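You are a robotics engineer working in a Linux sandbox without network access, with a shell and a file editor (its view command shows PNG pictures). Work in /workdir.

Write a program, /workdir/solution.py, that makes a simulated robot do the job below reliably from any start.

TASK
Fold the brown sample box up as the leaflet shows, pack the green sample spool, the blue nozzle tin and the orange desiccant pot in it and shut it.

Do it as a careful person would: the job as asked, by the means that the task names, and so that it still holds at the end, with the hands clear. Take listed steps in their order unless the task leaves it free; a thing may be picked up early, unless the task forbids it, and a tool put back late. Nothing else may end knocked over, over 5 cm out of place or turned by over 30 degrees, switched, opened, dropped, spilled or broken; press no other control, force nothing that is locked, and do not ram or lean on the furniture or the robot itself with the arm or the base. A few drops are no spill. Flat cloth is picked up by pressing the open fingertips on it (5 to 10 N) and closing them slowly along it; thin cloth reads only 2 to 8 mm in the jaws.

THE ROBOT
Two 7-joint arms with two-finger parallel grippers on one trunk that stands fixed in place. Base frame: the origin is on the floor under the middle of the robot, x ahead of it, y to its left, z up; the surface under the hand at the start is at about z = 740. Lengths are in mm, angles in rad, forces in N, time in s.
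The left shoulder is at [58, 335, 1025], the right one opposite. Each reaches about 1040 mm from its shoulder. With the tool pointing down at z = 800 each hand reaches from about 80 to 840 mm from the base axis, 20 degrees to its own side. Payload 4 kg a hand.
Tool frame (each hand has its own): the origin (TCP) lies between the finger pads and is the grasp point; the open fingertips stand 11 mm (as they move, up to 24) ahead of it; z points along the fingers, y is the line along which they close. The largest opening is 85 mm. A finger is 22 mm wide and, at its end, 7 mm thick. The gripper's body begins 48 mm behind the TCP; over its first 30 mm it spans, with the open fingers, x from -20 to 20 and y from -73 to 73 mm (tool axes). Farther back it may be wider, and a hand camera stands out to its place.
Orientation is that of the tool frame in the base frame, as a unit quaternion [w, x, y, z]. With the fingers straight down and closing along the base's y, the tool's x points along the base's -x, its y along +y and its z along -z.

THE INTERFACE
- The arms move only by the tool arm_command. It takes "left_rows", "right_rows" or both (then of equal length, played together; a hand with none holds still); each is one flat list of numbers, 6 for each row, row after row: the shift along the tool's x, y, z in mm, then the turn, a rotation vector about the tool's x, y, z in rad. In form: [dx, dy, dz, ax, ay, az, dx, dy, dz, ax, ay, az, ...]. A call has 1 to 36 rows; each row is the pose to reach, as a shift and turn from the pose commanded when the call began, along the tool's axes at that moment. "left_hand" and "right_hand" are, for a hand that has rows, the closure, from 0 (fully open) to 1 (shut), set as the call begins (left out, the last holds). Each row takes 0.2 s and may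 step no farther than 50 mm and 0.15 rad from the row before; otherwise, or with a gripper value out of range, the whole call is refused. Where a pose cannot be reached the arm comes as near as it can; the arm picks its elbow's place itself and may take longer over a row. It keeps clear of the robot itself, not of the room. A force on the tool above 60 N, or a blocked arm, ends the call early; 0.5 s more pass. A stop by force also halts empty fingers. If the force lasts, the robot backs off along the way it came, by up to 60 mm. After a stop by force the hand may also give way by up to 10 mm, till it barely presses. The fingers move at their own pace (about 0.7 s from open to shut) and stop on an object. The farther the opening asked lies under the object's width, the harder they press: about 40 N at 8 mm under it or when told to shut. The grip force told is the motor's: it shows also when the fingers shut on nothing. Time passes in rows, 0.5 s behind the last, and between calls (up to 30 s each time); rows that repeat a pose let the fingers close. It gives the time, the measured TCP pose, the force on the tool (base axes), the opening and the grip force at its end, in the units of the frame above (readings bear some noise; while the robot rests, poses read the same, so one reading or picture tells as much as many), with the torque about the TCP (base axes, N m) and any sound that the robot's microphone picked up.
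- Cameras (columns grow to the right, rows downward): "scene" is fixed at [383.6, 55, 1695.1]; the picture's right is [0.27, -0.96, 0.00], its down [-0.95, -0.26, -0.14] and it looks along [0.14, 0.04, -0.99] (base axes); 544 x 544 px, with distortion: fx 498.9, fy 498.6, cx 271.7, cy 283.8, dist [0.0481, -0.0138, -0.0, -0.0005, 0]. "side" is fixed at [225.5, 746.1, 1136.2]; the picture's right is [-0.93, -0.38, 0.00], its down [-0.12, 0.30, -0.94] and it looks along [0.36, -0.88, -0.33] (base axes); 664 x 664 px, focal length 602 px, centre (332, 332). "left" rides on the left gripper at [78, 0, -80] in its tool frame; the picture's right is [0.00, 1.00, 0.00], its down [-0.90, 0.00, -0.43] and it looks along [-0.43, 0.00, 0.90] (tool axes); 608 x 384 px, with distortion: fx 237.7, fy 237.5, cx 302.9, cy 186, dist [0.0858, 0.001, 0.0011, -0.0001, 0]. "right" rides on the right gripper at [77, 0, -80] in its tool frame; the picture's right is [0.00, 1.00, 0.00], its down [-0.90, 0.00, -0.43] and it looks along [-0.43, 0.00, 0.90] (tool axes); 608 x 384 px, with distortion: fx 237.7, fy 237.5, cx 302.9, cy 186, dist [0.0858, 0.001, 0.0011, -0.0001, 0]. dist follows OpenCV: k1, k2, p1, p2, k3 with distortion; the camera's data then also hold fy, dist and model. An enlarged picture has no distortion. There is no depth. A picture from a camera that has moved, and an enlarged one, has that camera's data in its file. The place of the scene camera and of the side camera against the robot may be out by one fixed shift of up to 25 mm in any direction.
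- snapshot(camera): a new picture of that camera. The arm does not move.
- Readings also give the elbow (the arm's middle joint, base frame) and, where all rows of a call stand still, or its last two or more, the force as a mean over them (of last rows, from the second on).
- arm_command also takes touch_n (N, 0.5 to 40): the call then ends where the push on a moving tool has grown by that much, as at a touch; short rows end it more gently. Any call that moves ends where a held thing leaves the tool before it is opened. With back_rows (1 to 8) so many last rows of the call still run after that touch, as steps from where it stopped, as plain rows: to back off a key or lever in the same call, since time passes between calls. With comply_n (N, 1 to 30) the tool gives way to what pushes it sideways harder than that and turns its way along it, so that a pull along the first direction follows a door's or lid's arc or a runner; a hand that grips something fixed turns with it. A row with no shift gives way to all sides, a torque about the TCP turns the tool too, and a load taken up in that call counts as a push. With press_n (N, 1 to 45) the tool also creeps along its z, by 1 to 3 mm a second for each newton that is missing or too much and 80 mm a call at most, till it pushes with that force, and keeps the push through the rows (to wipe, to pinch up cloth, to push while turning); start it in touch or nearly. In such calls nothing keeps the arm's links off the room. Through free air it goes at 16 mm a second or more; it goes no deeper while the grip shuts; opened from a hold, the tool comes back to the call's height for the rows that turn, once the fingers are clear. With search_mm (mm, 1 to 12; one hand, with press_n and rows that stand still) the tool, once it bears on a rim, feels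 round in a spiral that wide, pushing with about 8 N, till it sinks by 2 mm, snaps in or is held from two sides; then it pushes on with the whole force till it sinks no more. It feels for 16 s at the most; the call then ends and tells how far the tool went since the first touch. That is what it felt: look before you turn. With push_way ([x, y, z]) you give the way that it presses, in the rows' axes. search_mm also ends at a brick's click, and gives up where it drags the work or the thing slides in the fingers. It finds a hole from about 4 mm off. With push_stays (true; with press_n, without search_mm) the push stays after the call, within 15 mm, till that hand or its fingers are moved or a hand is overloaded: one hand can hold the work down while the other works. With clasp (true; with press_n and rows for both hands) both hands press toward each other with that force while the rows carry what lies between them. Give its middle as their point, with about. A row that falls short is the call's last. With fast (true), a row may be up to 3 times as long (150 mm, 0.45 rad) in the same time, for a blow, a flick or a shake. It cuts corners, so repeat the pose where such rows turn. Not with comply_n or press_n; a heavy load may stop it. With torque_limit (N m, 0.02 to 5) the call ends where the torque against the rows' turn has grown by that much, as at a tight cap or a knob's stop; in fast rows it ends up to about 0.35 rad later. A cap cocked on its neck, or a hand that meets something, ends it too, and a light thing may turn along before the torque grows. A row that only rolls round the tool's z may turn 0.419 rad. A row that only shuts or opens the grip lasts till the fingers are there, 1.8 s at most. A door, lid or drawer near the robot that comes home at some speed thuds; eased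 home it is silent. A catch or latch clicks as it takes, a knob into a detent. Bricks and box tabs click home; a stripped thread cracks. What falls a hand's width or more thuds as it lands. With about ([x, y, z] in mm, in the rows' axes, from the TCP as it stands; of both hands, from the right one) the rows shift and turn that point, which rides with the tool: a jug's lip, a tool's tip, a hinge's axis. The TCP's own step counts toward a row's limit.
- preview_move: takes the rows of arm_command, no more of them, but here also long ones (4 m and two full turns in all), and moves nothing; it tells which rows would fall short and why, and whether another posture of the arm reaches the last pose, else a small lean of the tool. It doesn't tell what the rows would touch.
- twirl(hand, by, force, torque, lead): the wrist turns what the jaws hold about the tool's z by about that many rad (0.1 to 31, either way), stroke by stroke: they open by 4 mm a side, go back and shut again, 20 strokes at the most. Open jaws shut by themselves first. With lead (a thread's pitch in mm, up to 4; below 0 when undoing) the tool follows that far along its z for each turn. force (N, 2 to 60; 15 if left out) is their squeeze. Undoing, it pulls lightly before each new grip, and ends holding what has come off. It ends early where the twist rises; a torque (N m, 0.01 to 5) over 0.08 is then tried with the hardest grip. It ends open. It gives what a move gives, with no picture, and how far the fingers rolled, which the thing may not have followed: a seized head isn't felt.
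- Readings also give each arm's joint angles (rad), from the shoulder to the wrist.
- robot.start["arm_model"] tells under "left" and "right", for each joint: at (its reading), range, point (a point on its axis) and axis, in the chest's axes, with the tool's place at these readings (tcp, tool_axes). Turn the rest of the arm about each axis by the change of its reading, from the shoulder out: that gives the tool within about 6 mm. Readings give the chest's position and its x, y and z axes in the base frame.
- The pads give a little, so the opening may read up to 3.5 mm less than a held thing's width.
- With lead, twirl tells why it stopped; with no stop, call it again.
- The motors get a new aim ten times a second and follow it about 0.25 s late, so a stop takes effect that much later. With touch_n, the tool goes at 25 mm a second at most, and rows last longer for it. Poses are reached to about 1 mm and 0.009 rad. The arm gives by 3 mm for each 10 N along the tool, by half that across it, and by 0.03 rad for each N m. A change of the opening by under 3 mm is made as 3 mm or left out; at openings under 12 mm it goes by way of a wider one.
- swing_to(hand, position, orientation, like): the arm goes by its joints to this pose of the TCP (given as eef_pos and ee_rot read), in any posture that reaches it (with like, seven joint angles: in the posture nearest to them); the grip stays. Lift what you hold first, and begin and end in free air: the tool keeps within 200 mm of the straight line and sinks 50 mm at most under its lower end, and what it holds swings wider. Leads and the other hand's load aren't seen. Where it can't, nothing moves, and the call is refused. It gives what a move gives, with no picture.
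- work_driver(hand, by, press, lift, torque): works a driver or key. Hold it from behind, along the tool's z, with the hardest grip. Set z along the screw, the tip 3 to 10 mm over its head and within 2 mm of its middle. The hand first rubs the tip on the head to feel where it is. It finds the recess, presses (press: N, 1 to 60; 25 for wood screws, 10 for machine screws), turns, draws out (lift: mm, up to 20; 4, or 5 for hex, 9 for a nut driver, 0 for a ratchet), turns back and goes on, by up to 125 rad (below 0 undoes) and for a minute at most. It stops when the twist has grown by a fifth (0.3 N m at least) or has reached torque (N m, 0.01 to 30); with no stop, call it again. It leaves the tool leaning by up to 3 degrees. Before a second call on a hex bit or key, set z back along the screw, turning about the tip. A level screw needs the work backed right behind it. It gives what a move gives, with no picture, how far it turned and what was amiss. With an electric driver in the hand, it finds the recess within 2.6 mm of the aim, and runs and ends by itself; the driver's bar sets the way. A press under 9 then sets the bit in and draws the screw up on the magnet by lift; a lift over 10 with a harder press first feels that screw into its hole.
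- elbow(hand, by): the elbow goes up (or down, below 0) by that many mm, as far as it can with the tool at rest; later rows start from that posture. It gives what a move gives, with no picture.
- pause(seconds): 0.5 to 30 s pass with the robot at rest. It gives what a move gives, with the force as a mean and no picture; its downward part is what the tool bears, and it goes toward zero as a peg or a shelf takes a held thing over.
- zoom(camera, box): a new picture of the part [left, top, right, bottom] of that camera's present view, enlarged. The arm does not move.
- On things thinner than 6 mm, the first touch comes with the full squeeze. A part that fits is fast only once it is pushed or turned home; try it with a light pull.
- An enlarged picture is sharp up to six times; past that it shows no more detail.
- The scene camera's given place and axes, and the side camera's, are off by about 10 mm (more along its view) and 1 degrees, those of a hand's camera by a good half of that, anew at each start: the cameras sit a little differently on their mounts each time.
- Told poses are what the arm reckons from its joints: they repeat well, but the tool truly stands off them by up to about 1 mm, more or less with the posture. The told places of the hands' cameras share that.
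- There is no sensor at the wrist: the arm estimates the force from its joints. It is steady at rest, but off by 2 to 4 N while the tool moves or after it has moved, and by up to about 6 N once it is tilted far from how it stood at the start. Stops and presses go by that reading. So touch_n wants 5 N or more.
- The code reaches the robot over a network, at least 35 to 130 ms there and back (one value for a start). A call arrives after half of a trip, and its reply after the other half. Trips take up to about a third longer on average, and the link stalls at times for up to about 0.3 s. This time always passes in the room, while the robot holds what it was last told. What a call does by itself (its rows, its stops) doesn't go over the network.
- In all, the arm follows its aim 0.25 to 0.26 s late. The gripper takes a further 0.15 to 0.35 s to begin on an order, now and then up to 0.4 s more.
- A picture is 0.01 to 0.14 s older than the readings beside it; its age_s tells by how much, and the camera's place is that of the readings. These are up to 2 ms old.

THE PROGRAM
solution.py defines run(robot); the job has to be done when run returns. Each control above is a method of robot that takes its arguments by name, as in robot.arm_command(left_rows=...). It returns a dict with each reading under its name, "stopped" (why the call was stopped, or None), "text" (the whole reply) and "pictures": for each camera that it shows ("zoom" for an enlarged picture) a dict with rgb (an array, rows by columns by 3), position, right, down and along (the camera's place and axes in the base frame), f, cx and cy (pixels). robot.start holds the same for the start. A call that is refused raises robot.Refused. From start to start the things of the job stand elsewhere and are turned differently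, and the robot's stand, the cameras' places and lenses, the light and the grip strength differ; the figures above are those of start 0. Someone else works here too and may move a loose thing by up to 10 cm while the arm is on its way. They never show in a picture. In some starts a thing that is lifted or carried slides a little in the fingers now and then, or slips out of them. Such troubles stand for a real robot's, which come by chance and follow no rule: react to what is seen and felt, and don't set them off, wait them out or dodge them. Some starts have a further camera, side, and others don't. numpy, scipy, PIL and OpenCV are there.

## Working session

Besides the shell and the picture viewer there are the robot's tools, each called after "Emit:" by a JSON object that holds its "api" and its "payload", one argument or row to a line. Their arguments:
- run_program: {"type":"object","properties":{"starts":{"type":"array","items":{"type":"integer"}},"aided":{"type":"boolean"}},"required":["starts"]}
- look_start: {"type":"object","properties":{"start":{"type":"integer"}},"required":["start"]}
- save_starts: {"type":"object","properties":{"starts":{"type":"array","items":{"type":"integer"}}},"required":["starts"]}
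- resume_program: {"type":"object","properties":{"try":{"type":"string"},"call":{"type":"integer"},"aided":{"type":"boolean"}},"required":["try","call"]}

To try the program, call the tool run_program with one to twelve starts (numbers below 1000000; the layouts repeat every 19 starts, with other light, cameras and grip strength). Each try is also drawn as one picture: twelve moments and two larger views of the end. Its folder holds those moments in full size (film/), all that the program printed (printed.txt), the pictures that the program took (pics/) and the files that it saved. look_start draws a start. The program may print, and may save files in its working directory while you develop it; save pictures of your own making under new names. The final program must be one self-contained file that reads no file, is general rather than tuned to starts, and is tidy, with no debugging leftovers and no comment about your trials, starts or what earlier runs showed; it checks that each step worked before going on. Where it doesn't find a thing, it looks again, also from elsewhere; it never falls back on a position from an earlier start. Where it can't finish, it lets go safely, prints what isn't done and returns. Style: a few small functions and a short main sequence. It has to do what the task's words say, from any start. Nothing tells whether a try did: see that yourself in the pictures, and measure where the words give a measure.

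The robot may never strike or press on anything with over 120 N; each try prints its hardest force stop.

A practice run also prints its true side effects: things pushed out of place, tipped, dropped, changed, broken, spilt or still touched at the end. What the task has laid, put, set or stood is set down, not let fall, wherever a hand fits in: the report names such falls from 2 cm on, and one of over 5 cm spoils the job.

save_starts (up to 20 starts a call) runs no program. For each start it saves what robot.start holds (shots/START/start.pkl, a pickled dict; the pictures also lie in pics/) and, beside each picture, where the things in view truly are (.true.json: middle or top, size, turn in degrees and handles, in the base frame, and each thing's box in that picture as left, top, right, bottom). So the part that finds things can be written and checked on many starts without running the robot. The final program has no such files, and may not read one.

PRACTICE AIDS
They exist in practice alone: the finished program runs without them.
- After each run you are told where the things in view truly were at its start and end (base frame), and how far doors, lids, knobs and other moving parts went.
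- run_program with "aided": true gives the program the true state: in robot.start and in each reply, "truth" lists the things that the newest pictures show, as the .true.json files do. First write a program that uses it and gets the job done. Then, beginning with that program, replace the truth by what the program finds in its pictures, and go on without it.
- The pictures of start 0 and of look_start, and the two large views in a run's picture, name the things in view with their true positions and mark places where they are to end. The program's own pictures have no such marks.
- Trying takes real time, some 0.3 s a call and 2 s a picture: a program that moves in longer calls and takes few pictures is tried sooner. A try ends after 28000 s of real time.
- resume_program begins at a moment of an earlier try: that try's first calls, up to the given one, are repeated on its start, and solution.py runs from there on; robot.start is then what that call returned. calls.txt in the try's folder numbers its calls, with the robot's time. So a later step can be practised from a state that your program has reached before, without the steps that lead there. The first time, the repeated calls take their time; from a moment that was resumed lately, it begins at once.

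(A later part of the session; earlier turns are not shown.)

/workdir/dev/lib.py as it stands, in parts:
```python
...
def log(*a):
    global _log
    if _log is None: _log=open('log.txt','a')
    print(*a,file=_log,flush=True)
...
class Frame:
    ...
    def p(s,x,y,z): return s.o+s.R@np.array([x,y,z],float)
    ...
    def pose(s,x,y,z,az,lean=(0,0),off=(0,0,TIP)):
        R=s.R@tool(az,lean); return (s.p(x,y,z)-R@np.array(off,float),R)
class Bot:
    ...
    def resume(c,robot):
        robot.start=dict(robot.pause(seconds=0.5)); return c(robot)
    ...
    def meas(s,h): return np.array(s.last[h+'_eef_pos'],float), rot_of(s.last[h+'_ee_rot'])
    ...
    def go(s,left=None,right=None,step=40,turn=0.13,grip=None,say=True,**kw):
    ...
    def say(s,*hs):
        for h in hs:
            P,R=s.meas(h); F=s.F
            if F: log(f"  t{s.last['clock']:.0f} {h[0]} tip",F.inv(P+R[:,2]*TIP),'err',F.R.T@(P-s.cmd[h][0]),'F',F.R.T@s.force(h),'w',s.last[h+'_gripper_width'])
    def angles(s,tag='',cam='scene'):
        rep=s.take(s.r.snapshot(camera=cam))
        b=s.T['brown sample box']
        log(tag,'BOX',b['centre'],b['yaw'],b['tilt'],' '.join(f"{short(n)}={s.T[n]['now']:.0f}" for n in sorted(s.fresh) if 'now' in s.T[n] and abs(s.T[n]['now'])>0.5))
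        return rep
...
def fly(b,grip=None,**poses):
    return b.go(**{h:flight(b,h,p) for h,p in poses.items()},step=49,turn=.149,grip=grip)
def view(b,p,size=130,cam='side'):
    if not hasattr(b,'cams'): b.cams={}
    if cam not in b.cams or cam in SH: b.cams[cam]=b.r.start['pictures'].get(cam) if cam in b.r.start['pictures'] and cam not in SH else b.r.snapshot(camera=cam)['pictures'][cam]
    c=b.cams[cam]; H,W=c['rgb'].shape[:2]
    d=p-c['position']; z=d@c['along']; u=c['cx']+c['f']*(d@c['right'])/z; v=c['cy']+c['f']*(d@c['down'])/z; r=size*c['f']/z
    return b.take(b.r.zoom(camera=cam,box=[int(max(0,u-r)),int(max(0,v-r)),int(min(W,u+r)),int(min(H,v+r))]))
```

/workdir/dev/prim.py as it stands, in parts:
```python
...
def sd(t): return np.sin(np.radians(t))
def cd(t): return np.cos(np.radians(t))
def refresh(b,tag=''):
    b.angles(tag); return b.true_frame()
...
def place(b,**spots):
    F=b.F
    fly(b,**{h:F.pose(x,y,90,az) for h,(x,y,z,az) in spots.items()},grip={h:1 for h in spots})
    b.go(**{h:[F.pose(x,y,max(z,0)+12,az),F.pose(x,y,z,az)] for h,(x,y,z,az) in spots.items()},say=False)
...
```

```bash
cd /workdir; cat dev/show.py; echo -----; cat dev/rect.py; echo ----; cat shots/10/pics/000_scene.true.json | head -80; ls shots/10 shots/10/pics; cat runs/016*/log.txt | tail -30
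```

```text
import sys,glob,cv2,numpy as np,os
d=sorted(glob.glob('/workdir/runs/*'),key=os.path.getmtime)[-1] if len(sys.argv)<2 or sys.argv[1]=='-' else glob.glob('/workdir/runs/'+sys.argv[1]+'*')[0]
pat=sys.argv[2] if len(sys.argv)>2 else 'zoom'
W=int(sys.argv[3]) if len(sys.argv)>3 else 400
print(d)
if os.path.exists(d+'/log.txt') and len(sys.argv)<5: print(open(d+'/log.txt').read())
fs=[f for f in sorted(glob.glob(d+'/pics/*.png')) if any(p in os.path.basename(f) for p in pat.split(',')) and not os.path.basename(f).startswith('000')]
if fs:
    ims=[]
    for f in fs:
        im=cv2.imread(f); im=cv2.resize(im,(W,int(W*im.shape[0]/im.shape[1])),interpolation=cv2.INTER_AREA)
        cv2.putText(im,os.path.basename(f)[:-4],(3,14),0,.5,(0,255,255),1); ims.append(im)
    H=max(i.shape[0] for i in ims); ims=[cv2.copyMakeBorder(i,0,H-i.shape[0],0,0,0) for i in ims]
    c=min(len(ims),max(1,1600//W)); ims+=[np.zeros_like(ims[0])]*(-len(ims)%c)
    cv2.imwrite('/tmp/a.png',np.vstack([np.hstack(ims[i:i+c]) for i in range(0,len(ims),c)]))
-----
import cv2, numpy as np, json
def load(f):
    c={k:(np.array(v) if isinstance(v,list) else v) for k,v in json.load(open(f+'.json')).items()}; c['rgb']=cv2.imread(f+'.png')[...,::-1].copy(); return c
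def project(c,P):
    d=np.asarray(P,float)-c['position']; z=d@c['along']; x=d@c['right']/z; y=d@c['down']/z
    if 'dist' in c:
        k1,k2,p1,p2,k3=c['dist']; r2=x*x+y*y; g=1+r2*(k1+r2*(k2+r2*k3))
        x,y=x*g+2*p1*x*y+p2*(r2+2*x*x), y*g+p1*(r2+2*y*y)+2*p2*x*y
    return np.stack([c['cx']+c['f']*x,c['cy']+c.get('fy',c['f'])*y],-1)
def rectify(c,x0,y0,yaw,xr,yr,s,z=743):
    X,Y=np.meshgrid(np.arange(xr[0],xr[1],1/s),np.arange(yr[1],yr[0],-1/s)); a=np.radians(yaw)
    P=np.stack([x0+X*np.cos(a)-Y*np.sin(a),y0+X*np.sin(a)+Y*np.cos(a),np.full_like(X,z)],-1)
    uv=project(c,P).astype(np.float32); return cv2.remap(c['rgb'],uv[...,0],uv[...,1],cv2.INTER_CUBIC)
----
{"time_s": 0.0, "things": [{"name": "brown sample box", "centre": [417.0, 4.0, 741.0], "size": [183.0, 138.0, 3.0], "yaw": -88.0, "tilt": 0, "foot_top_z": [740.0, 743.0], "box": [219, 249, 339, 359]}, {"name": "green sample spool", "centre": [490.0, 235.0, 752.0], "size": [56.0, 55.0, 24.0], "yaw": 70.0, "tilt": 0, "foot_top_z": [740.0, 764.0], "box": [186, 193, 215, 224]}, {"name": "brown sample box inside", "top": [419.0, 4.0, 743.0], "size": [156.0, 101.0], "yaw": -88.0}, {"name": "blue nozzle tin", "centre": [339.0, -200.0, 750.0], "size": [59.0, 39.0, 20.0], "yaw": 106.0, "tilt": 0, "foot_top_z": [740.0, 760.0], "box": [331, 384, 368, 413]}, {"name": "orange desiccant pot", "centre": [449.0, -205.0, 754.0], "size": [35.0, 35.0, 28.0], "yaw": -25.0, "tilt": 0, "foot_top_z": [740.0, 768.0], "box": [372, 338, 393, 358]}, {"name": "brown sample box left back ear", "centre": [502.0, 119.0, 741.0], "handles": [[519.0, 111.0, 741.0]], "moves": "turns", "axis": [0.04, -1.0, 0.0], "pivot": [479.0, 119.0, 741.0], "now": 0.0, "shut_open": [90.0, 0.0], "box": [239, 223, 268, 249]}, {"name": "brown sample box left lid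 wing", "centre": [590.0, 112.0, 741.0], "handles": [[599.0, 122.0, 741.0]], "moves": "turns", "axis": [1.0, 0.04, 0.0], "pivot": [588.0, 97.0, 741.0], "now": 0.0, "shut_open": [90.0, 0.0], "box": [266, 182, 301, 230]}, {"name": "brown sample box left side", "centre": [413.0, 116.0, 741.0], "moves": "turns", "axis": [1.0, 0.04, 0.0], "pivot": [414.0, 95.0, 741.0], "now": 0.0, "shut_open": [90.0, 0.0], "box": [202, 240, 256, 308]}, {"name": "brown sample box right back ear", "centre": [510.0, -105.0, 741.0], "handles": [[527.0, -100.0, 741.0]], "moves": "turns", "axis": [0.04, -1.0, 0.0], "pivot": [486.0, -106.0, 741.0], "now": 0.0, "shut_open": [90.0, 0.0], "box": [339, 278, 363, 309]}, {"name": "brown sample box back wall", "centre": [507.0, 7.0, 741.0], "moves": "turns", "axis": [0.04, -1.0, 0.0], "pivot": [486.0, 6.0, 741.0], "now": -0.0, "shut_open": [90.0, 0.0], "box": [257, 232, 349, 297]}, {"name": "brown sample box lid", "centre": [591.0, 10.0, 741.0], "moves": "turns", "axis": [0.04, -1.0, 0.0], "pivot": [527.0, 8.0, 741.0], "now": -0.0, "shut_open": [90.0, 0.0], "box": [269, 179, 379, 277]}, {"name": "brown sample box right side", "centre": [421.0, -108.0, 741.0], "moves": "turns", "axis": [-1.0, -0.04, 0.0], "pivot": [420.0, -87.0, 741.0], "now": 0.0, "shut_open": [90.0, 0.0], "box": [302, 298, 356, 370]}, {"name": "brown sample box right lid wing", "centre": [597.0, -92.0, 741.0], "handles": [[607.0, -101.0, 741.0]], "moves": "turns", "axis": [-1.0, -0.04, 0.0], "pivot": [594.0, -77.0, 741.0], "now": 0.0, "shut_open": [90.0, 0.0], "box": [349, 226, 389, 276]}, {"name": "brown sample box lid flap", "centre": [671.0, 13.0, 741.0], "handles": [[680.0, 13.0, 741.0]], "moves": "turns", "axis": [0.04, -1.0, 0.0], "pivot": [655.0, 12.0, 741.0], "now": 0.0, "shut_open":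 [90.0, 0.0], "box": [305, 170, 379, 221]}, {"name": "brown sample box right front ear", "centre": [329.0, -111.0, 741.0], "handles": [[310.0, -108.0, 741.0]], "moves": "turns", "axis": [-0.04, 1.0, 0.0], "pivot": [355.0, -111.0, 741.0], "now": -0.0, "shut_open": [90.0, 0.0], "box": [290, 359, 321, 390]}, {"name": "brown sample box left front ear", "centre": [322.0, 113.0, 741.0], "handles": [[302.0, 104.0, 741.0]], "moves": "turns", "axis": [-0.04, 1.0, 0.0], "pivot": [347.0, 114.0, 741.0], "now": -0.0, "shut_open": [90.0, 0.0], "box": [192, 298, 218, 330]}]}shots/10:
pics
start.pkl

shots/10/pics:
000_left.json
000_left.png
000_left.true.json
000_right.json
000_right.png
000_right.true.json
000_scene.json
000_scene.png
000_scene.true.json
000_side.json
000_side.png
000_side.true.json
 BOX [419.0, 4.0, 741.0] -88.0 0 LBE=85 LFE=84 LS=77 RBE=85 RFE=84 RS=77
  t116 l tip [ -19.7 -171.    91.2] err [0.2 0.2 1.2] F [-0.4  0.3  0.8] w 0.0
  t116 r tip [66.3 39.6 89.9] err [ 0.3 -0.4 -0.1] F [-1.3  0.9  0.9] w 0.0
  t120 l tip [ -19.  -121.1   70.6] err [0.9 0.1 1.6] F [-0.2  0.9  1.3] w 0.0
first BOX [424.0, 6.0, 741.0] -89.0 0 LBE=85 LFE=84 RBE=85 RFE=84 RS=77
  t122 l tip [ -18.9 -174.2   10.5] err [ 1.1 -0.1  0.5] F [0.8 0.9 1.7] w 0.0
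out BOX [424.0, 6.0, 741.0] -89.0 0 LBE=85 LFE=84 RBE=85 RFE=84 RS=77
  t125 l tip [-19.4 -77.6  71.7] err [0.6 0.6 0.7] F [0.3 0.4 2.8] w 0.0
up BOX [424.0, 6.0, 741.0] -89.0 0 LBE=85 LFE=84 LS=77 RBE=85 RFE=84 RS=77
  t126 l tip [-19.5 -63.4  72.2] err [0.5 0.1 1.5] F [0.6 1.3 2.1] w 0.0
over 30 BOX [424.0, 6.0, 741.0] -89.0 0 LBE=85 LFE=84 LS=77 RBE=85 RFE=84 RS=77
  t127 l tip [-20.1 -51.5  61.5] err [-0.1  0.4  1.2] F [0.4 0.3 1.2] w 0.0
over 60 BOX [424.0, 6.0, 741.0] -88.0 0 LBE=85 LFE=84 LS=77 RBE=85 RFE=84 RS=77
  t128 l tip [-19.6 -47.   46. ] err [0.3 0.2 0.5] F [0.5 0.3 1.9] w 0.0
over 90 BOX [424.0, 6.0, 741.0] -88.0 0 LBE=85 LFE=84 LS=77 RBE=85 RFE=84 RS=77
  t129 l tip [-19.9 -48.   36. ] err [0.1 0.4 0.9] F [-0.2  1.   1.6] w 0.0
over 110 BOX [424.0, 6.0, 741.0] -88.0 0 LBE=85 LFE=84 LS=77 RBE=85 RFE=84 RS=77
  t138 l tip [ -19.2 -124.9  111.7] err [0.7 0.3 1.7] F [-0.1  0.3  0.4] w 0.0
out BOX [424.0, 6.0, 741.0] -88.0 0 LBE=85 LFE=84 RBE=85 RFE=84 RS=77
```

View /workdir/start0/pics/000_scene.png

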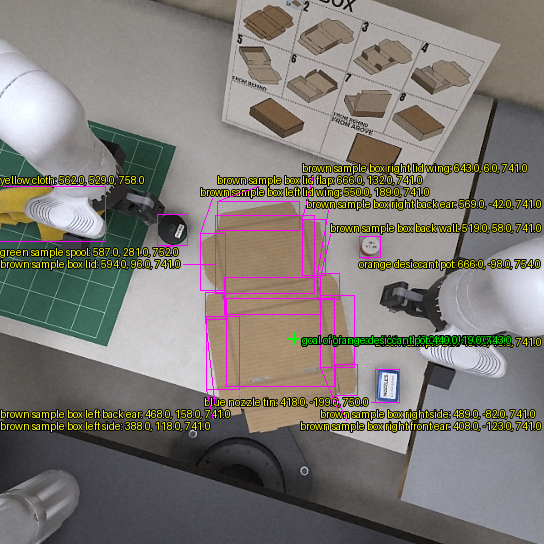

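```bash
cd /workdir; python dev/show.py 016 zoom 530 x; ls runs/016*/pics | head -40; cat runs/016*/calls.txt | tail -30
```

```text
/workdir/runs/016_start10
075_zoom.json
075_zoom.png
077_scene.json
077_scene.png
082_scene.json
082_scene.png
083_side.json
083_side.png
084_zoom.json
084_zoom.png
086_scene.json
086_scene.png
088_scene.json
088_scene.png
089_zoom.json
089_zoom.png
091_scene.json
091_scene.png
093_scene.json
093_scene.png
095_scene.json
095_scene.png
097_scene.json
097_scene.png
098_zoom.json
098_zoom.png
102_scene.json
102_scene.png
103_zoom.json
103_zoom.png
54 110.1 s snapshot
55 112.1 s arm_command
56 112.2 s snapshot
57 112.3 s zoom
58 113.4 s pause
59 113.5 s snapshot
60 116.5 s arm_command
61 117.7 s arm_command
62 120.4 s arm_command
63 120.5 s snapshot
64 120.6 s snapshot
65 120.8 s zoom
66 122.4 s arm_command
67 122.5 s snapshot
68 124.7 s arm_command
69 124.8 s snapshot
70 124.9 s zoom
71 126.0 s arm_command
72 126.1 s snapshot
73 127.1 s arm_command
74 127.2 s snapshot
75 128.2 s arm_command
76 128.3 s snapshot
77 129.3 s arm_command
78 129.4 s snapshot
79 129.6 s zoom
80 136.2 s pause
81 138.2 s arm_command
82 138.3 s snapshot
83 138.4 s zoom
```

View /tmp/a.png

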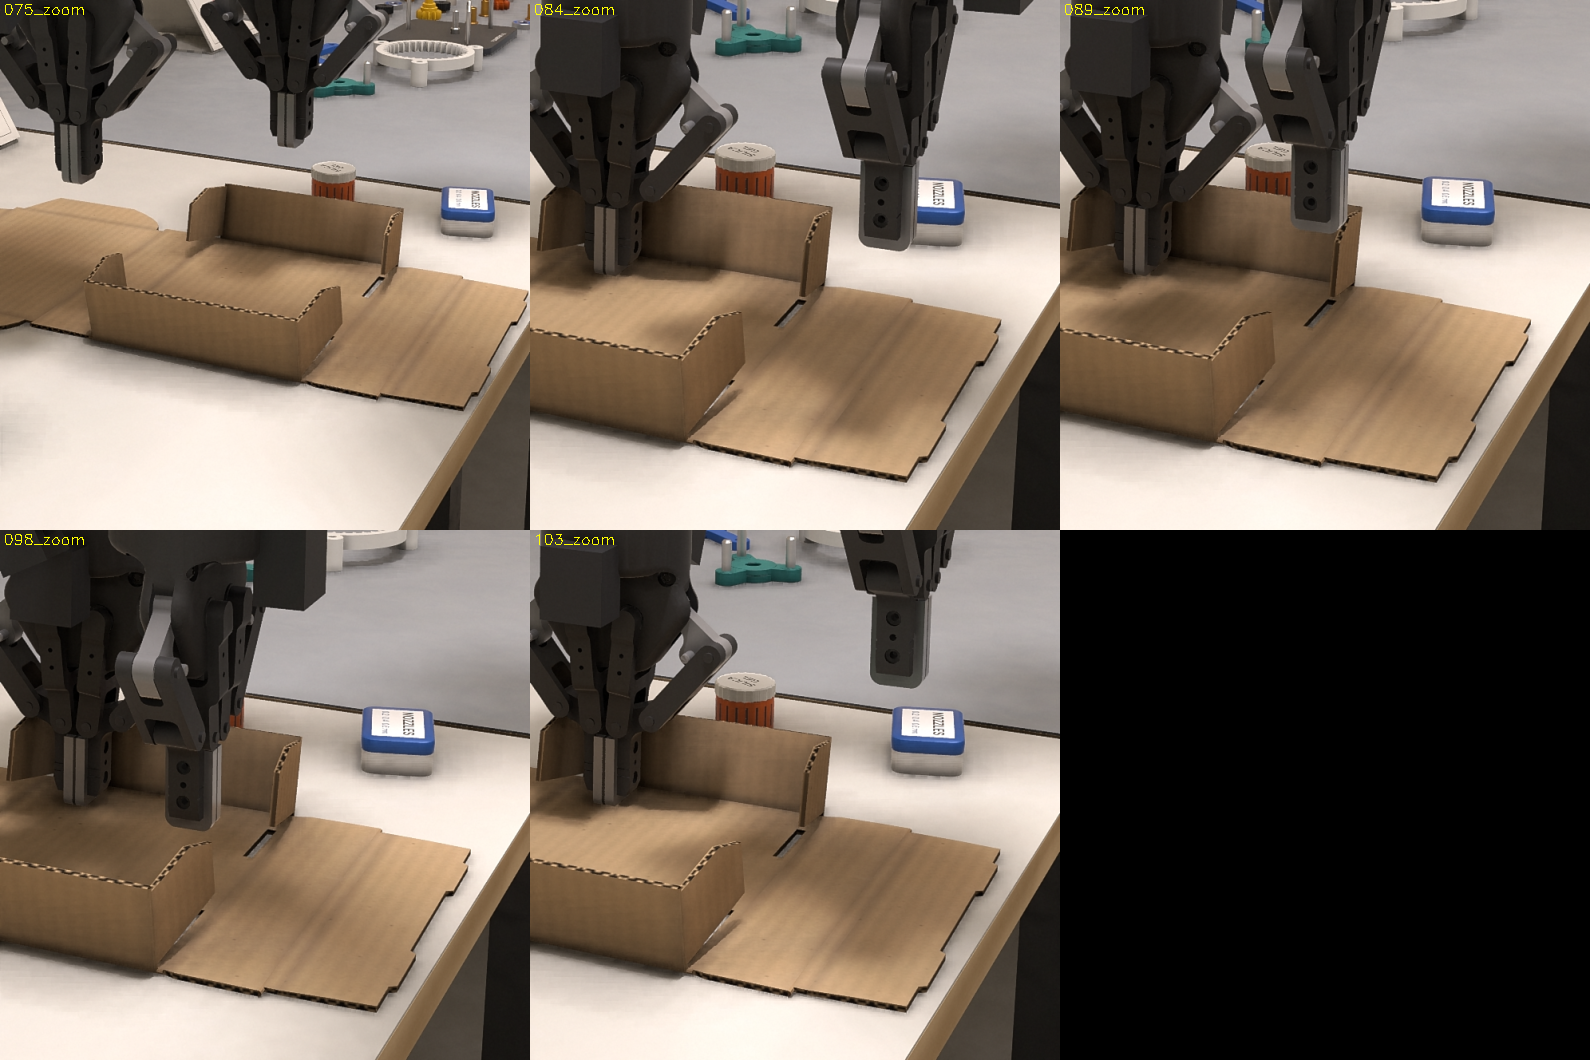

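```bash
cd /workdir; cat > solution.py <<'E'
import sys; sys.path.insert(0,'/workdir/dev')
from prim import *
def run(robot):
    b=Bot.resume(robot); F=refresh(b)
    X=-15; az=90
    def at(u,z): return F.pose(X,-69-u-11,z,az)
    place(b,left=(X,-69-93-11,-1,az),right=(60,40,0,0)); b.say('left','right'); b.angles('touch')
    b.go(right=[F.pose(60,36,-15,0)]); b.angles('held')
    L=86
    for d in (0,3,6,9,12):
        b.go(left=[at(L-d,-1)]*2); b.say('right'); b.angles(f'd {d}')
    view(b,F.p(0,-150,10),50)
    for t in (3,6,10,15,20,30,40):
        b.go(left=[at(L*cd(t)-12*cd(t),L*sd(t)-12*sd(t)-1-min(2,t/3))]); b.angles(f't {t}')
        if t in(10,30): view(b,F.p(0,-120,20),70)
    view(b,F.p(0,-70,40),120)
E
```

```text
(no output)
```

Emit:
{"api": "resume_program", "payload": {
  "try": "012_start10",
  "call": 57,
  "aided": true
}}

```text
start 10: the program ran to its end; ended at 132 s after 36 calls; force stops 0; side effects: kit box is still touched; picture: runs/017_start10/film.png
truly, at the start (base frame, mm): brown sample box middle [417.0, 4.0, 741.0], turned -88.0 degrees; green sample spool middle [490.0, 235.0, 752.0], turned 70.0 degrees; brown sample box inside top [419.0, 4.0, 743.0], turned -88.0 degrees; blue nozzle tin middle [339.0, -200.0, 750.0], turned 106.0 degrees; orange desiccant pot middle [449.0, -205.0, 754.0], turned -25.0 degrees; brown sample box left back ear middle [502.0, 119.0, 741.0], turned to 0.0 degrees (shut 90.0, open 0.0); brown sample box left lid wing middle [590.0, 112.0, 741.0], turned to 0.0 degrees (shut 90.0, open 0.0); brown sample box left side middle [413.0, 116.0, 741.0], turned to 0.0 degrees (shut 90.0, open 0.0); brown sample box right back ear middle [510.0, -105.0, 741.0], turned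 to 0.0 degrees (shut 90.0, open 0.0); brown sample box back wall middle [507.0, 7.0, 741.0], turned to -0.0 degrees (shut 90.0, open 0.0); brown sample box lid middle [591.0, 10.0, 741.0], turned to -0.0 degrees (shut 90.0, open 0.0); brown sample box right side middle [421.0, -108.0, 741.0], turned to 0.0 degrees (shut 90.0, open 0.0); brown sample box right lid wing middle [597.0, -92.0, 741.0], turned to 0.0 degrees (shut 90.0, open 0.0); brown sample box lid flap middle [671.0, 13.0, 741.0], turned to 0.0 degrees (shut 90.0, open 0.0); brown sample box right front ear middle [329.0, -111.0, 741.0], turned to -0.0 degrees (shut 90.0, open 0.0); brown sample box left front ear middle [322.0, 113.0, 741.0], turned to -0.0 degrees (shut 90.0, open 0.0)
truly, at the end (base frame, mm): brown sample box middle [424.0, 6.0, 741.0], turned -89.0 degrees; green sample spool middle [490.0, 235.0, 752.0], turned 70.0 degrees; brown sample box inside top [426.0, 6.0, 743.0], turned -89.0 degrees; blue nozzle tin middle [339.0, -200.0, 750.0], turned 106.0 degrees; orange desiccant pot middle [449.0, -205.0, 754.0], turned -25.0 degrees; brown sample box right back ear middle [494.0, -66.0, 766.0], turned to 84.9 degrees (shut 90.0, open 0.0); brown sample box right side middle [426.0, -90.0, 762.0], turned to 77.4 degrees (shut 90.0, open 0.0); brown sample box inner wall middle [287.0, 3.0, 742.0], turned to -1.4 degrees (shut 90.0, open 0.0); brown sample box wall top middle [311.0, 4.0, 742.0], turned to 3.1 degrees (shut 90.0, open 0.0); brown sample box back wall middle [514.0, 7.0, 741.0], turned to 0.3 degrees (shut 90.0, open 0.0); brown sample box front wall middle [335.0, 4.0, 742.0], turned to -0.1 degrees (shut 90.0, open 0.0); brown sample box left front ear middle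 [355.0, 76.0, 767.0], turned to 84.1 degrees (shut 90.0, open 0.0); brown sample box right front ear middle [357.0, -66.0, 767.0], turned to 84.0 degrees (shut 90.0, open 0.0); brown sample box left back ear middle [491.0, 80.0, 766.0], turned to 84.9 degrees (shut 90.0, open 0.0); brown sample box right lid wing middle [603.0, -93.0, 742.0], turned to 0.0 degrees (shut 90.0, open 0.0); brown sample box lid middle [599.0, 9.0, 742.0], turned to -0.1 degrees (shut 90.0, open 0.0)
truly, parts that move: brown sample box left back ear turns from 90 (shut) to 0 (open) degrees: 0 at the start, 0 to 84.9 on the way, 84.9 at the end; brown sample box left lid wing turns from 90 (shut) to 0 (open) degrees: 0 at the start, 0 to 0 on the way, 0 at the end; brown sample box left side turns from 90 (shut) to 0 (open) degrees: 0 at the start, 0 to 77.4 on the way, 77.4 at the end; brown sample box right back ear turns from 90 (shut) to 0 (open) degrees: 0 at the start, 0 to 84.9 on the way, 84.9 at the end; brown sample box back wall turns from 90 (shut) to 0 (open) degrees: -0 at the start, -0 to 0.3 on the way, 0.3 at the end; brown sample box lid turns from 90 (shut) to 0 (open) degrees: -0 at the start, -0.1 to -0 on the way, -0.1 at the end; brown sample box right side turns from 90 (shut) to 0 (open) degrees: 0 at the start, 0 to 77.4 on the way, 77.4 at the end; brown sample box right lid wing turns from 90 (shut) to 0 (open) degrees: 0 at the start, 0 to 0 on the way, 0 at the end
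```

```bash
cd /workdir; python dev/show.py - zoom 400
```

```text
/workdir/runs/017_start10
 BOX [419.0, 4.0, 741.0] -88.0 0 LBE=85 LFE=84 LS=77 RBE=85 RFE=84 RS=77
  t117 l tip [ -14.1 -172.9   91.2] err [0.8 0.2 1.2] F [-0.7  1.1  1. ] w 0.0
  t117 r tip [60.2 39.4 90.1] err [ 0.2 -0.7  0.1] F [-1.3  0.4  0.9] w 0.0
  t118 l tip [ -14.7 -173.    -0.4] err [ 0.3 -0.   0.6] F [0.7 0.8 1.6] w 0.0
  t118 r tip [60.  39.9  2.6] err [-0.  -0.2  2.6] F [-0.1 -0.3 10.1] w 0.0
touch BOX [419.0, 4.0, 741.0] -88.0 0 LBE=85 LFE=84 RBE=85 RFE=84 RS=77
  t119 r tip [60.  39.9  2.2] err [ 0.1  3.6 17.2] F [ 5.1 -2.1 34.6] w 0.0
held BOX [419.0, 4.0, 741.0] -88.0 0 LBE=85 LFE=84 RBE=85 RFE=84 RS=77
  t120 l tip [ -14.3 -166.5    0.8] err [ 0.7 -0.5  1.8] F [0.9 0.7 1.4] w 0.0
  t120 r tip [59.9 39.9  2.2] err [-0.   3.6 17.2] F [ 5.  -2.1 34.6] w 0.0
d 0 BOX [419.0, 4.0, 741.0] -88.0 0 LBE=85 LFE=84 RBE=85 RFE=84 RS=77
  t121 l tip [ -15.  -166.2    0.7] err [ 0.1 -3.   1.7] F [ 0.3 -3.6  1.4] w 0.0
  t121 r tip [59.8 40.   2.2] err [-0.1  3.7 17.2] F [ 4.7 -1.7 34.3] w 0.0
d 3 BOX [420.0, 5.0, 741.0] -88.0 0 LBE=85 LFE=84 RBE=85 RFE=84 RS=77
  t122 l tip [ -16.  -165.3    0.6] err [-0.9 -5.   1.6] F [-0.7 -6.8  2.7] w 0.0
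  t122 r tip [59.6 40.6  2.2] err [-0.3  4.2 17.2] F [ 3.4 -0.4 33.6] w 0.0
d 6 BOX [420.0, 5.0, 741.0] -88.0 0 LBE=85 LFE=84 RBE=85 RFE=84 RS=77
  t123 l tip [ -16.9 -164.2    0.6] err [-1.7 -6.7  1.6] F [-1.7 -9.9  3.1] w 0.0
  t123 r tip [59.7 41.3  2.3] err [-0.2  4.9 17.3] F [ 2.1  0.1 31.7] w 0.0
d 9 BOX [421.0, 5.0, 741.0] -89.0 0 LBE=85 LFE=84 RBE=85 RFE=84 RS=77
  t124 l tip [ -17.5 -163.     0.5] err [-2.3 -8.5  1.5] F [ -1.6 -11.4   4.3] w 0.0
  t124 r tip [59.3 42.7  2.3] err [-0.5  6.2 17.3] F [ 1.7  1.5 32.2] w 0.0
d 12 BOX [423.0, 6.0, 741.0] -89.0 0 LBE=85 LFE=84 RBE=85 RFE=84 RS=77
  t126 l tip [ -18.1 -162.2    1.3] err [-2.9 -7.8 -0.6] F [ -1.3 -10.8   1.3] w 0.0
t 3 BOX [423.0, 6.0, 741.0] -89.0 0 LBE=85 LFE=84 RBE=85 RFE=84 RS=77
  t126 l tip [ -18.3 -161.8    4. ] err [-3.  -7.7 -0.7] F [ -2.8 -10.3   1.9] w 0.0
t 6 BOX [424.0, 6.0, 741.0] -89.0 0 fw=1 iw=1 LBE=85 LFE=84 RBE=85 RFE=84 RS=77 top=1
  t127 l tip [ -18.2 -160.8    9.8] err [-2.8 -7.4 -0. ] F [-4.6 -9.2  0.8] w 0.0
t 10 BOX [424.0, 6.0, 741.0] -89.0 0 fw=3 iw=2 LBE=85 LFE=84 RBE=85 RFE=84 RS=77 top=3
  t128 l tip [ -18.2 -159.3   16.7] err [-2.9 -7.3  0.5] F [ -3.5 -11.5   1.8] w 0.0
t 15 BOX [424.0, 6.0, 741.0] -89.0 0 fw=5 iw=6 LBE=85 LFE=84 RBE=85 RFE=84 RS=77 top=6
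  t129 l tip [ -18.  -157.4   22.7] err [-2.7 -7.4  0.4] F [ -3.3 -10.3   2.9] w 0.0
t 20 BOX [424.0, 6.0, 741.0] -89.0 0 fw=6 iw=8 LBE=85 LFE=84 RBE=85 RFE=84 RS=77 top=9
  t130 l tip [ -18.1 -151.6   34.7] err [-2.8 -7.   0.7] F [-1.3 -9.6  4.1] w 0.0
t 30 BOX [424.0, 6.0, 741.0] -89.0 0 fw=10 iw=14 LBE=85 LFE=84 RBE=85 RFE=84 RS=77 top=15
  t131 l tip [ -14.2 -136.6   45.3] err [0.9 0.2 0.7] F [0.4 1.  0.4] w 0.0
t 40 BOX [424.0, 6.0, 741.0] -89.0 0 iw=-1 LBE=85 LFE=84 RBE=85 RFE=84 RS=77 top=3
```

```bash
cd /workdir
cat >> dev/prim.py <<'E'
def err(b,h):
    return b.F.R.T@(b.meas(h)[0]-b.cmd[h][0])
def chain(p1,p2,p3,back=0):
    a=np.cumsum([p1,p2,p3]); Ls=np.array([41.1,6.8,38.1-back])
    return Ls@cd(a)+1.5*sd(a[2]), 1.5+Ls@sd(a)-1.5*cd(a[2])
E
cat > solution.py <<'E'
import sys; sys.path.insert(0,'/workdir/dev')
from prim import *
def run(robot):
    b=Bot.resume(robot); F=refresh(b)
    X=-12; az=90
    def at(u,z): return F.pose(X,-69-u-11,z,az)
    place(b,left=(X,-69-93-11,-1,az),right=(66,35,0,0))
    b.go(right=[F.pose(66,31,-15,0)])
    b.go(left=[at(77,-1)]*2); e=err(b,'left')[1]; u0=77-e; log('edge',u0)
    sh=u0-86
    def first(t,d): u,z=chain(0,t/2,t/2); return at(u+sh-d*cd(t),z-d*sd(t)-1-min(1.5,t/10))
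    b.go(left=[first(t,7) for t in (0,0,10,20,30)]); b.angles('30')
    b.go(left=[first(t,d) for t,d in ((40,7),(50,6),(60,5))]); b.angles('60')
    view(b,F.p(0,-110,30),90)
    robot.pause(seconds=2)
    b.go(left=[at(80,38),at(92,25),at(92,0)]); b.angles('out')
    view(b,F.p(0,-110,30),90)
    hh=13
    def roll(p1,p2):
        if p1+2*p2<90: u,z=chain(p1,p2,p2); return at(u-2,max(0,z-hh))
        return at(*chain(p1,p2,p2,hh))
    for seg in ([(0,12),(8,14),(16,17),(24,20)],[(32,24),(40,28),(50,32)],[(60,35),(70,38),(80,41),(90,45)],[(90,52),(90,60)]):
        b.go(left=[roll(*s) for s in seg]); b.angles(str(seg[-1])); view(b,F.p(0,-70,40),90)
    robot.pause(seconds=6); b.angles('held')
    b.go(left=[roll(*s) for s in [(90,45),(75,40),(60,35),(50,30)]]+[at(30,100)]); b.angles('out')
    view(b,F.p(0,-70,40),90)
E
```

```text
(no output)
```

Emit:
{"api": "resume_program", "payload": {
  "try": "012_start10",
  "call": 57,
  "aided": true
}}

```text
start 10: the program ran to its end; ended at 141 s after 33 calls; force stops 0; side effects: kit box is still touched; picture: runs/018_start10/film.png
truly, at the start (base frame, mm): brown sample box middle [417.0, 4.0, 741.0], turned -88.0 degrees; green sample spool middle [490.0, 235.0, 752.0], turned 70.0 degrees; brown sample box inside top [419.0, 4.0, 743.0], turned -88.0 degrees; blue nozzle tin middle [339.0, -200.0, 750.0], turned 106.0 degrees; orange desiccant pot middle [449.0, -205.0, 754.0], turned -25.0 degrees; brown sample box left back ear middle [502.0, 119.0, 741.0], turned to 0.0 degrees (shut 90.0, open 0.0); brown sample box left lid wing middle [590.0, 112.0, 741.0], turned to 0.0 degrees (shut 90.0, open 0.0); brown sample box left side middle [413.0, 116.0, 741.0], turned to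 0.0 degrees (shut 90.0, open 0.0); brown sample box right back ear middle [510.0, -105.0, 741.0], turned to 0.0 degrees (shut 90.0, open 0.0); brown sample box back wall middle [507.0, 7.0, 741.0], turned to -0.0 degrees (shut 90.0, open 0.0); brown sample box lid middle [591.0, 10.0, 741.0], turned to -0.0 degrees (shut 90.0, open 0.0); brown sample box right side middle [421.0, -108.0, 741.0], turned to 0.0 degrees (shut 90.0, open 0.0); brown sample box right lid wing middle [597.0, -92.0, 741.0], turned to 0.0 degrees (shut 90.0, open 0.0); brown sample box lid flap middle [671.0, 13.0, 741.0], turned to 0.0 degrees (shut 90.0, open 0.0); brown sample box right front ear middle [329.0, -111.0, 741.0], turned to -0.0 degrees (shut 90.0, open 0.0); brown sample box left front ear middle [322.0, 113.0, 741.0], turned to -0.0 degrees (shut 90.0, open 0.0)
truly, at the end (base frame, mm): brown sample box middle [425.0, 6.0, 741.0], turned -89.0 degrees; green sample spool middle [490.0, 235.0, 752.0], turned 70.0 degrees; brown sample box inside top [426.0, 6.0, 743.0], turned -89.0 degrees; blue nozzle tin middle [339.0, -200.0, 750.0], turned 106.0 degrees; orange desiccant pot middle [449.0, -205.0, 754.0], turned -25.0 degrees; brown sample box right back ear middle [494.0, -66.0, 766.0], turned to 84.9 degrees (shut 90.0, open 0.0); brown sample box right side middle [426.0, -90.0, 762.0], turned to 77.4 degrees (shut 90.0, open 0.0); brown sample box left front ear middle [355.0, 76.0, 767.0], turned to 84.1 degrees (shut 90.0, open 0.0); brown sample box front wall middle [335.0, 5.0, 742.0], turned to 0.3 degrees (shut 90.0, open 0.0); brown sample box back wall middle [514.0, 8.0, 741.0], turned to 0.3 degrees (shut 90.0, open 0.0); brown sample box wall top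 middle [311.0, 4.0, 742.0], turned to 9.6 degrees (shut 90.0, open 0.0); brown sample box right front ear middle [357.0, -66.0, 767.0], turned to 84.0 degrees (shut 90.0, open 0.0); brown sample box inner wall middle [288.0, 4.0, 746.0], turned to -0.4 degrees (shut 90.0, open 0.0); brown sample box left side middle [423.0, 102.0, 762.0], turned to 77.4 degrees (shut 90.0, open 0.0); brown sample box left back ear middle [491.0, 81.0, 766.0], turned to 84.9 degrees (shut 90.0, open 0.0); brown sample box right lid wing middle [603.0, -93.0, 742.0], turned to 0.0 degrees (shut 90.0, open 0.0)
truly, parts that move: brown sample box left back ear turns from 90 (shut) to 0 (open) degrees: 0 at the start, 0 to 84.9 on the way, 84.9 at the end; brown sample box left lid wing turns from 90 (shut) to 0 (open) degrees: 0 at the start, 0 to 0 on the way, 0 at the end; brown sample box left side turns from 90 (shut) to 0 (open) degrees: 0 at the start, 0 to 77.4 on the way, 77.4 at the end; brown sample box right back ear turns from 90 (shut) to 0 (open) degrees: 0 at the start, 0 to 84.9 on the way, 84.9 at the end; brown sample box back wall turns from 90 (shut) to 0 (open) degrees: -0 at the start, -0 to 0.3 on the way, 0.3 at the end; brown sample box lid turns from 90 (shut) to 0 (open) degrees: -0 at the start, -0.2 to -0 on the way, -0.2 at the end; brown sample box right side turns from 90 (shut) to 0 (open) degrees: 0 at the start, 0 to 77.4 on the way, 77.4 at the end; brown sample box right lid wing turns from 90 (shut) to 0 (open) degrees: 0 at the start, 0 to 0 on the way, 0 at the end
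```

```bash
cd /workdir; python dev/show.py - zoom 400
```

```text
/workdir/runs/018_start10
 BOX [419.0, 4.0, 741.0] -88.0 0 LBE=85 LFE=84 LS=77 RBE=85 RFE=84 RS=77
  t117 l tip [ -11.2 -173.    91.4] err [0.8 0.1 1.4] F [-0.3  0.4  1.1] w 0.0
  t117 r tip [66.5 34.3 90.3] err [ 0.5 -0.7  0.3] F [-2.   0.3  0.4] w 0.0
  t119 r tip [66.  34.   2.2] err [-0.   2.8 17.2] F [ 6.2 -3.5 35.6] w 0.0
  t120 l tip [ -13.3 -164.     0.9] err [-1.1 -6.6  1.9] F [-1.8 -9.3  5.6] w 0.0
edge 83.64896073784858
  t122 l tip [ -14.8 -161.    15.3] err [-2.5 -7.5  0.3] F [ -4.2 -10.1   0.9] w 0.0
30 BOX [423.0, 6.0, 741.0] -89.0 0 fw=5 iw=5 LBE=85 LFE=84 RBE=85 RFE=84 RS=77 top=5
  t123 l tip [ -15.5 -150.8   31.3] err [-3.2 -7.9  1. ] F [ -4.4 -11.5   4.7] w 0.0
60 BOX [424.0, 6.0, 741.0] -89.0 0 fw=2 iw=15 LBE=85 LFE=84 RBE=85 RFE=84 RS=77 top=24
  t127 l tip [ -11.1 -172.4    1.2] err [ 1.  -0.3  1.2] F [0.4 0.4 1.7] w 0.0
out BOX [425.0, 6.0, 741.0] -89.0 0 LBE=85 LFE=84 RBE=85 RFE=84 RS=77 top=10
  t129 l tip [ -11.7 -138.4   45. ] err [0.3 0.1 1.5] F [0.6 0.3 0.4] w 0.0
(24, 20) BOX [425.0, 6.0, 741.0] -89.0 0 LBE=85 LFE=84 RBE=85 RFE=84 RS=77 top=10
  t130 l tip [-11.7 -98.   64.4] err [0.3 0.7 1.1] F [1.2 0.8 0.8] w 0.0
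(50, 32) BOX [425.0, 6.0, 741.0] -89.0 0 LBE=85 LFE=84 LS=77 RBE=85 RFE=84 RS=77 top=10
   !! ['left hand out of reach, approached as far as the arm can: row 4 (row 4: the arm would meet the other arm; short by 8.0 mm and 0.0 rad)']
  t132 l tip [-11.7 -55.9  54.6] err [0. 0. 0.] F [-0.7  0.6  2. ] w 0.0
(90, 45) BOX [425.0, 6.0, 741.0] -89.0 0 LBE=85 LFE=84 LS=77 RBE=85 RFE=84 RS=77 top=10
   !! ['left hand out of reach, approached as far as the arm can: row 1 (row 1: the arm would meet the other arm; short by 14.0 mm and 0.0 rad)']
  t133 l tip [-11.6 -56.1  54.9] err [0. 0. 0.] F [-0.7  0.5  2. ] w 0.0
(90, 60) BOX [425.0, 6.0, 741.0] -89.0 0 LBE=85 LFE=84 LS=77 RBE=85 RFE=84 RS=77 top=10
held BOX [425.0, 6.0, 741.0] -89.0 0 LBE=85 LFE=84 LS=77 RBE=85 RFE=84 RS=77 top=10
   !! ['left hand out of reach, approached as far as the arm can: row 1 (row 1: the arm would meet the other arm; short by 8.0 mm and 0.0 rad)']
  t141 l tip [-11.6 -56.1  54.8] err [0. 0. 0.] F [-0.7  0.5  2. ] w 0.0
out BOX [425.0, 6.0, 741.0] -89.0 0 LBE=85 LFE=84 LS=77 RBE=85 RFE=84 RS=77 top=10
```

View /tmp/a.png

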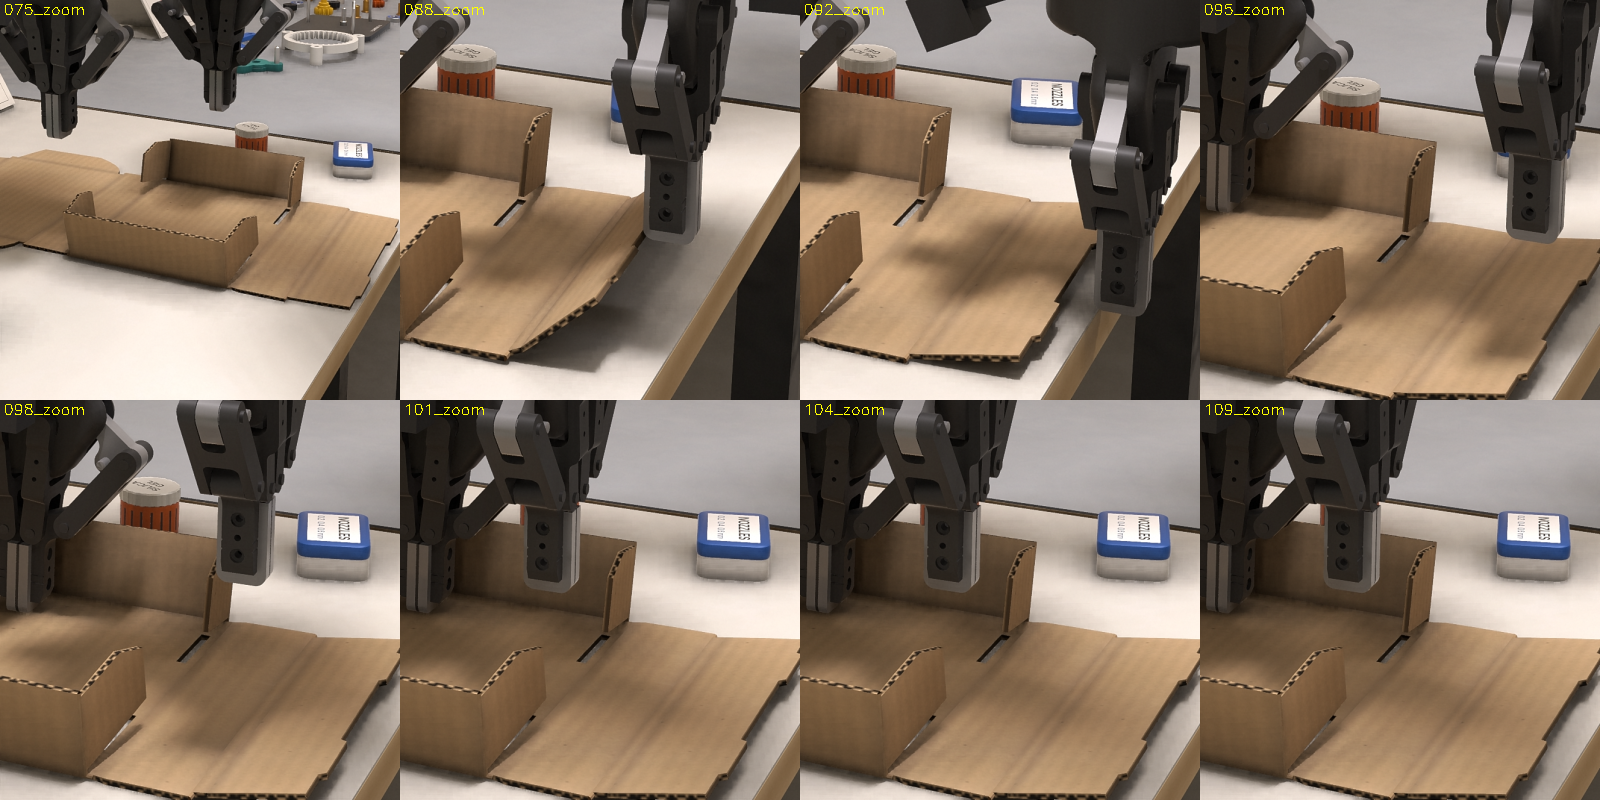

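```bash
cd /workdir; cat > solution.py <<'E'
import sys; sys.path.insert(0,'/workdir/dev')
from prim import *
import re
def run(robot):
    b=Bot(robot); F=b.F=Frame(480,0,0)
    def rows(h,poses):
        P,R=b.cmd[h]; return [float(v) for Q,S in poses for v in (*(R.T@(Q-P)),*Rot.from_matrix(R.T@S).as_rotvec())]
    for raz in (-90,0):
        fly(b,left=F.pose(0,300,120,180),right=F.pose(0,-40,120,raz),grip={'left':1,'right':1})
        if raz==-90: view(b,F.p(0,-40,270),200); robot.snapshot(camera='left')
        for laz in (180,-90,0,60):
            fly(b,left=F.pose(0,300,120,laz))
            out=[]
            for d in (90,135,180,45,0):
              for dz in (0,50):
                ps=[F.pose(200*cd(d),-40+200*sd(d)+100,120+dz,laz)]+[F.pose(r*cd(d),-40+r*sd(d),120+dz,laz) for r in np.arange(200,40,-5)]
                rep=robot.preview_move(left_rows=rows('left',ps))
                m=re.search(r'row (\d+)',rep['text'])
                out.append(f"{d}/{dz}:{200-5*(int(m.group(1))-2) if m else None}")
            log('raz',raz,'laz',laz,' '.join(out))
        log(rep['text'][:600])
    fly(b,left=F.pose(0,120,120,180),right=F.pose(0,-120,120,0))
    view(b,F.p(0,120,270),200); view(b,F.p(0,-120,270),200)
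E
```

```text
(no output)
```

Emit:
{"api": "run_program", "payload": {
  "starts": [10],
  "aided": true
}}

```text
start 10: the program ran to its end; ended at 50 s after 98 calls; force stops 0; side effects: none; picture: runs/019_start10/film.png
truly, at the start (base frame, mm): brown sample box middle [417.0, 4.0, 741.0], turned -88.0 degrees; green sample spool middle [490.0, 235.0, 752.0], turned 70.0 degrees; brown sample box inside top [419.0, 4.0, 743.0], turned -88.0 degrees; blue nozzle tin middle [339.0, -200.0, 750.0], turned 106.0 degrees; orange desiccant pot middle [449.0, -205.0, 754.0], turned -25.0 degrees; brown sample box left back ear middle [502.0, 119.0, 741.0], turned to 0.0 degrees (shut 90.0, open 0.0); brown sample box left lid wing middle [590.0, 112.0, 741.0], turned to 0.0 degrees (shut 90.0, open 0.0); brown sample box left side middle [413.0, 116.0, 741.0], turned to 0.0 degrees (shut 90.0, open 0.0); brown sample box right back ear middle [510.0, -105.0, 741.0], turned to 0.0 degrees (shut 90.0, open 0.0); brown sample box back wall middle [507.0, 7.0, 741.0], turned to -0.0 degrees (shut 90.0, open 0.0); brown sample box lid middle [591.0, 10.0, 741.0], turned to -0.0 degrees (shut 90.0, open 0.0); brown sample box right side middle [421.0, -108.0, 741.0], turned to 0.0 degrees (shut 90.0, open 0.0); brown sample box right lid wing middle [597.0, -92.0, 741.0], turned to 0.0 degrees (shut 90.0, open 0.0); brown sample box lid flap middle [671.0, 13.0, 741.0], turned to 0.0 degrees (shut 90.0, open 0.0); brown sample box right front ear middle [329.0, -111.0, 741.0], turned to -0.0 degrees (shut 90.0, open 0.0); brown sample box left front ear middle [322.0, 113.0, 741.0], turned to -0.0 degrees (shut 90.0, open 0.0)
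truly, at the end (base frame, mm): brown sample box middle [417.0, 4.0, 741.0], turned -88.0 degrees; green sample spool middle [490.0, 235.0, 752.0], turned 70.0 degrees; brown sample box inside top [419.0, 4.0, 743.0], turned -88.0 degrees; blue nozzle tin middle [339.0, -200.0, 750.0], turned 106.0 degrees; orange desiccant pot middle [449.0, -205.0, 754.0], turned -25.0 degrees; brown sample box left back ear middle [502.0, 119.0, 741.0], turned to 0.0 degrees (shut 90.0, open 0.0); brown sample box right back ear middle [510.0, -105.0, 741.0], turned to 0.0 degrees (shut 90.0, open 0.0); brown sample box right side middle [421.0, -108.0, 741.0], turned to 0.0 degrees (shut 90.0, open 0.0); brown sample box left side middle [413.0, 116.0, 741.0], turned to 0.0 degrees (shut 90.0, open 0.0); brown sample box left lid wing middle [590.0, 112.0, 741.0], turned to 0.0 degrees (shut 90.0, open 0.0); brown sample box back wall middle [507.0, 7.0, 741.0], turned to -0.0 degrees (shut 90.0, open 0.0); brown sample box right lid wing middle [597.0, -92.0, 741.0], turned to 0.0 degrees (shut 90.0, open 0.0); brown sample box right front ear middle [329.0, -111.0, 741.0], turned to -0.0 degrees (shut 90.0, open 0.0); brown sample box lid middle [591.0, 10.0, 741.0], turned to -0.0 degrees (shut 90.0, open 0.0); brown sample box left front ear middle [322.0, 113.0, 741.0], turned to -0.0 degrees (shut 90.0, open 0.0); brown sample box front wall middle [327.0, 1.0, 741.0], turned to -0.0 degrees (shut 90.0, open 0.0)
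truly, parts that move: brown sample box left back ear turns from 90 (shut) to 0 (open) degrees: 0 at the start, 0 to 0 on the way, 0 at the end; brown sample box left lid wing turns from 90 (shut) to 0 (open) degrees: 0 at the start, 0 to 0 on the way, 0 at the end; brown sample box left side turns from 90 (shut) to 0 (open) degrees: 0 at the start, 0 to 0 on the way, 0 at the end; brown sample box right back ear turns from 90 (shut) to 0 (open) degrees: 0 at the start, 0 to 0 on the way, 0 at the end; brown sample box back wall turns from 90 (shut) to 0 (open) degrees: -0 at the start, -0 to -0 on the way, -0 at the end; brown sample box lid turns from 90 (shut) to 0 (open) degrees: -0 at the start, -0 to -0 on the way, -0 at the end; brown sample box right side turns from 90 (shut) to 0 (open) degrees: 0 at the start, 0 to 0 on the way, 0 at the end; brown sample box right lid wing turns from 90 (shut) to 0 (open) degrees: 0 at the start, 0 to 0 on the way, 0 at the end
```

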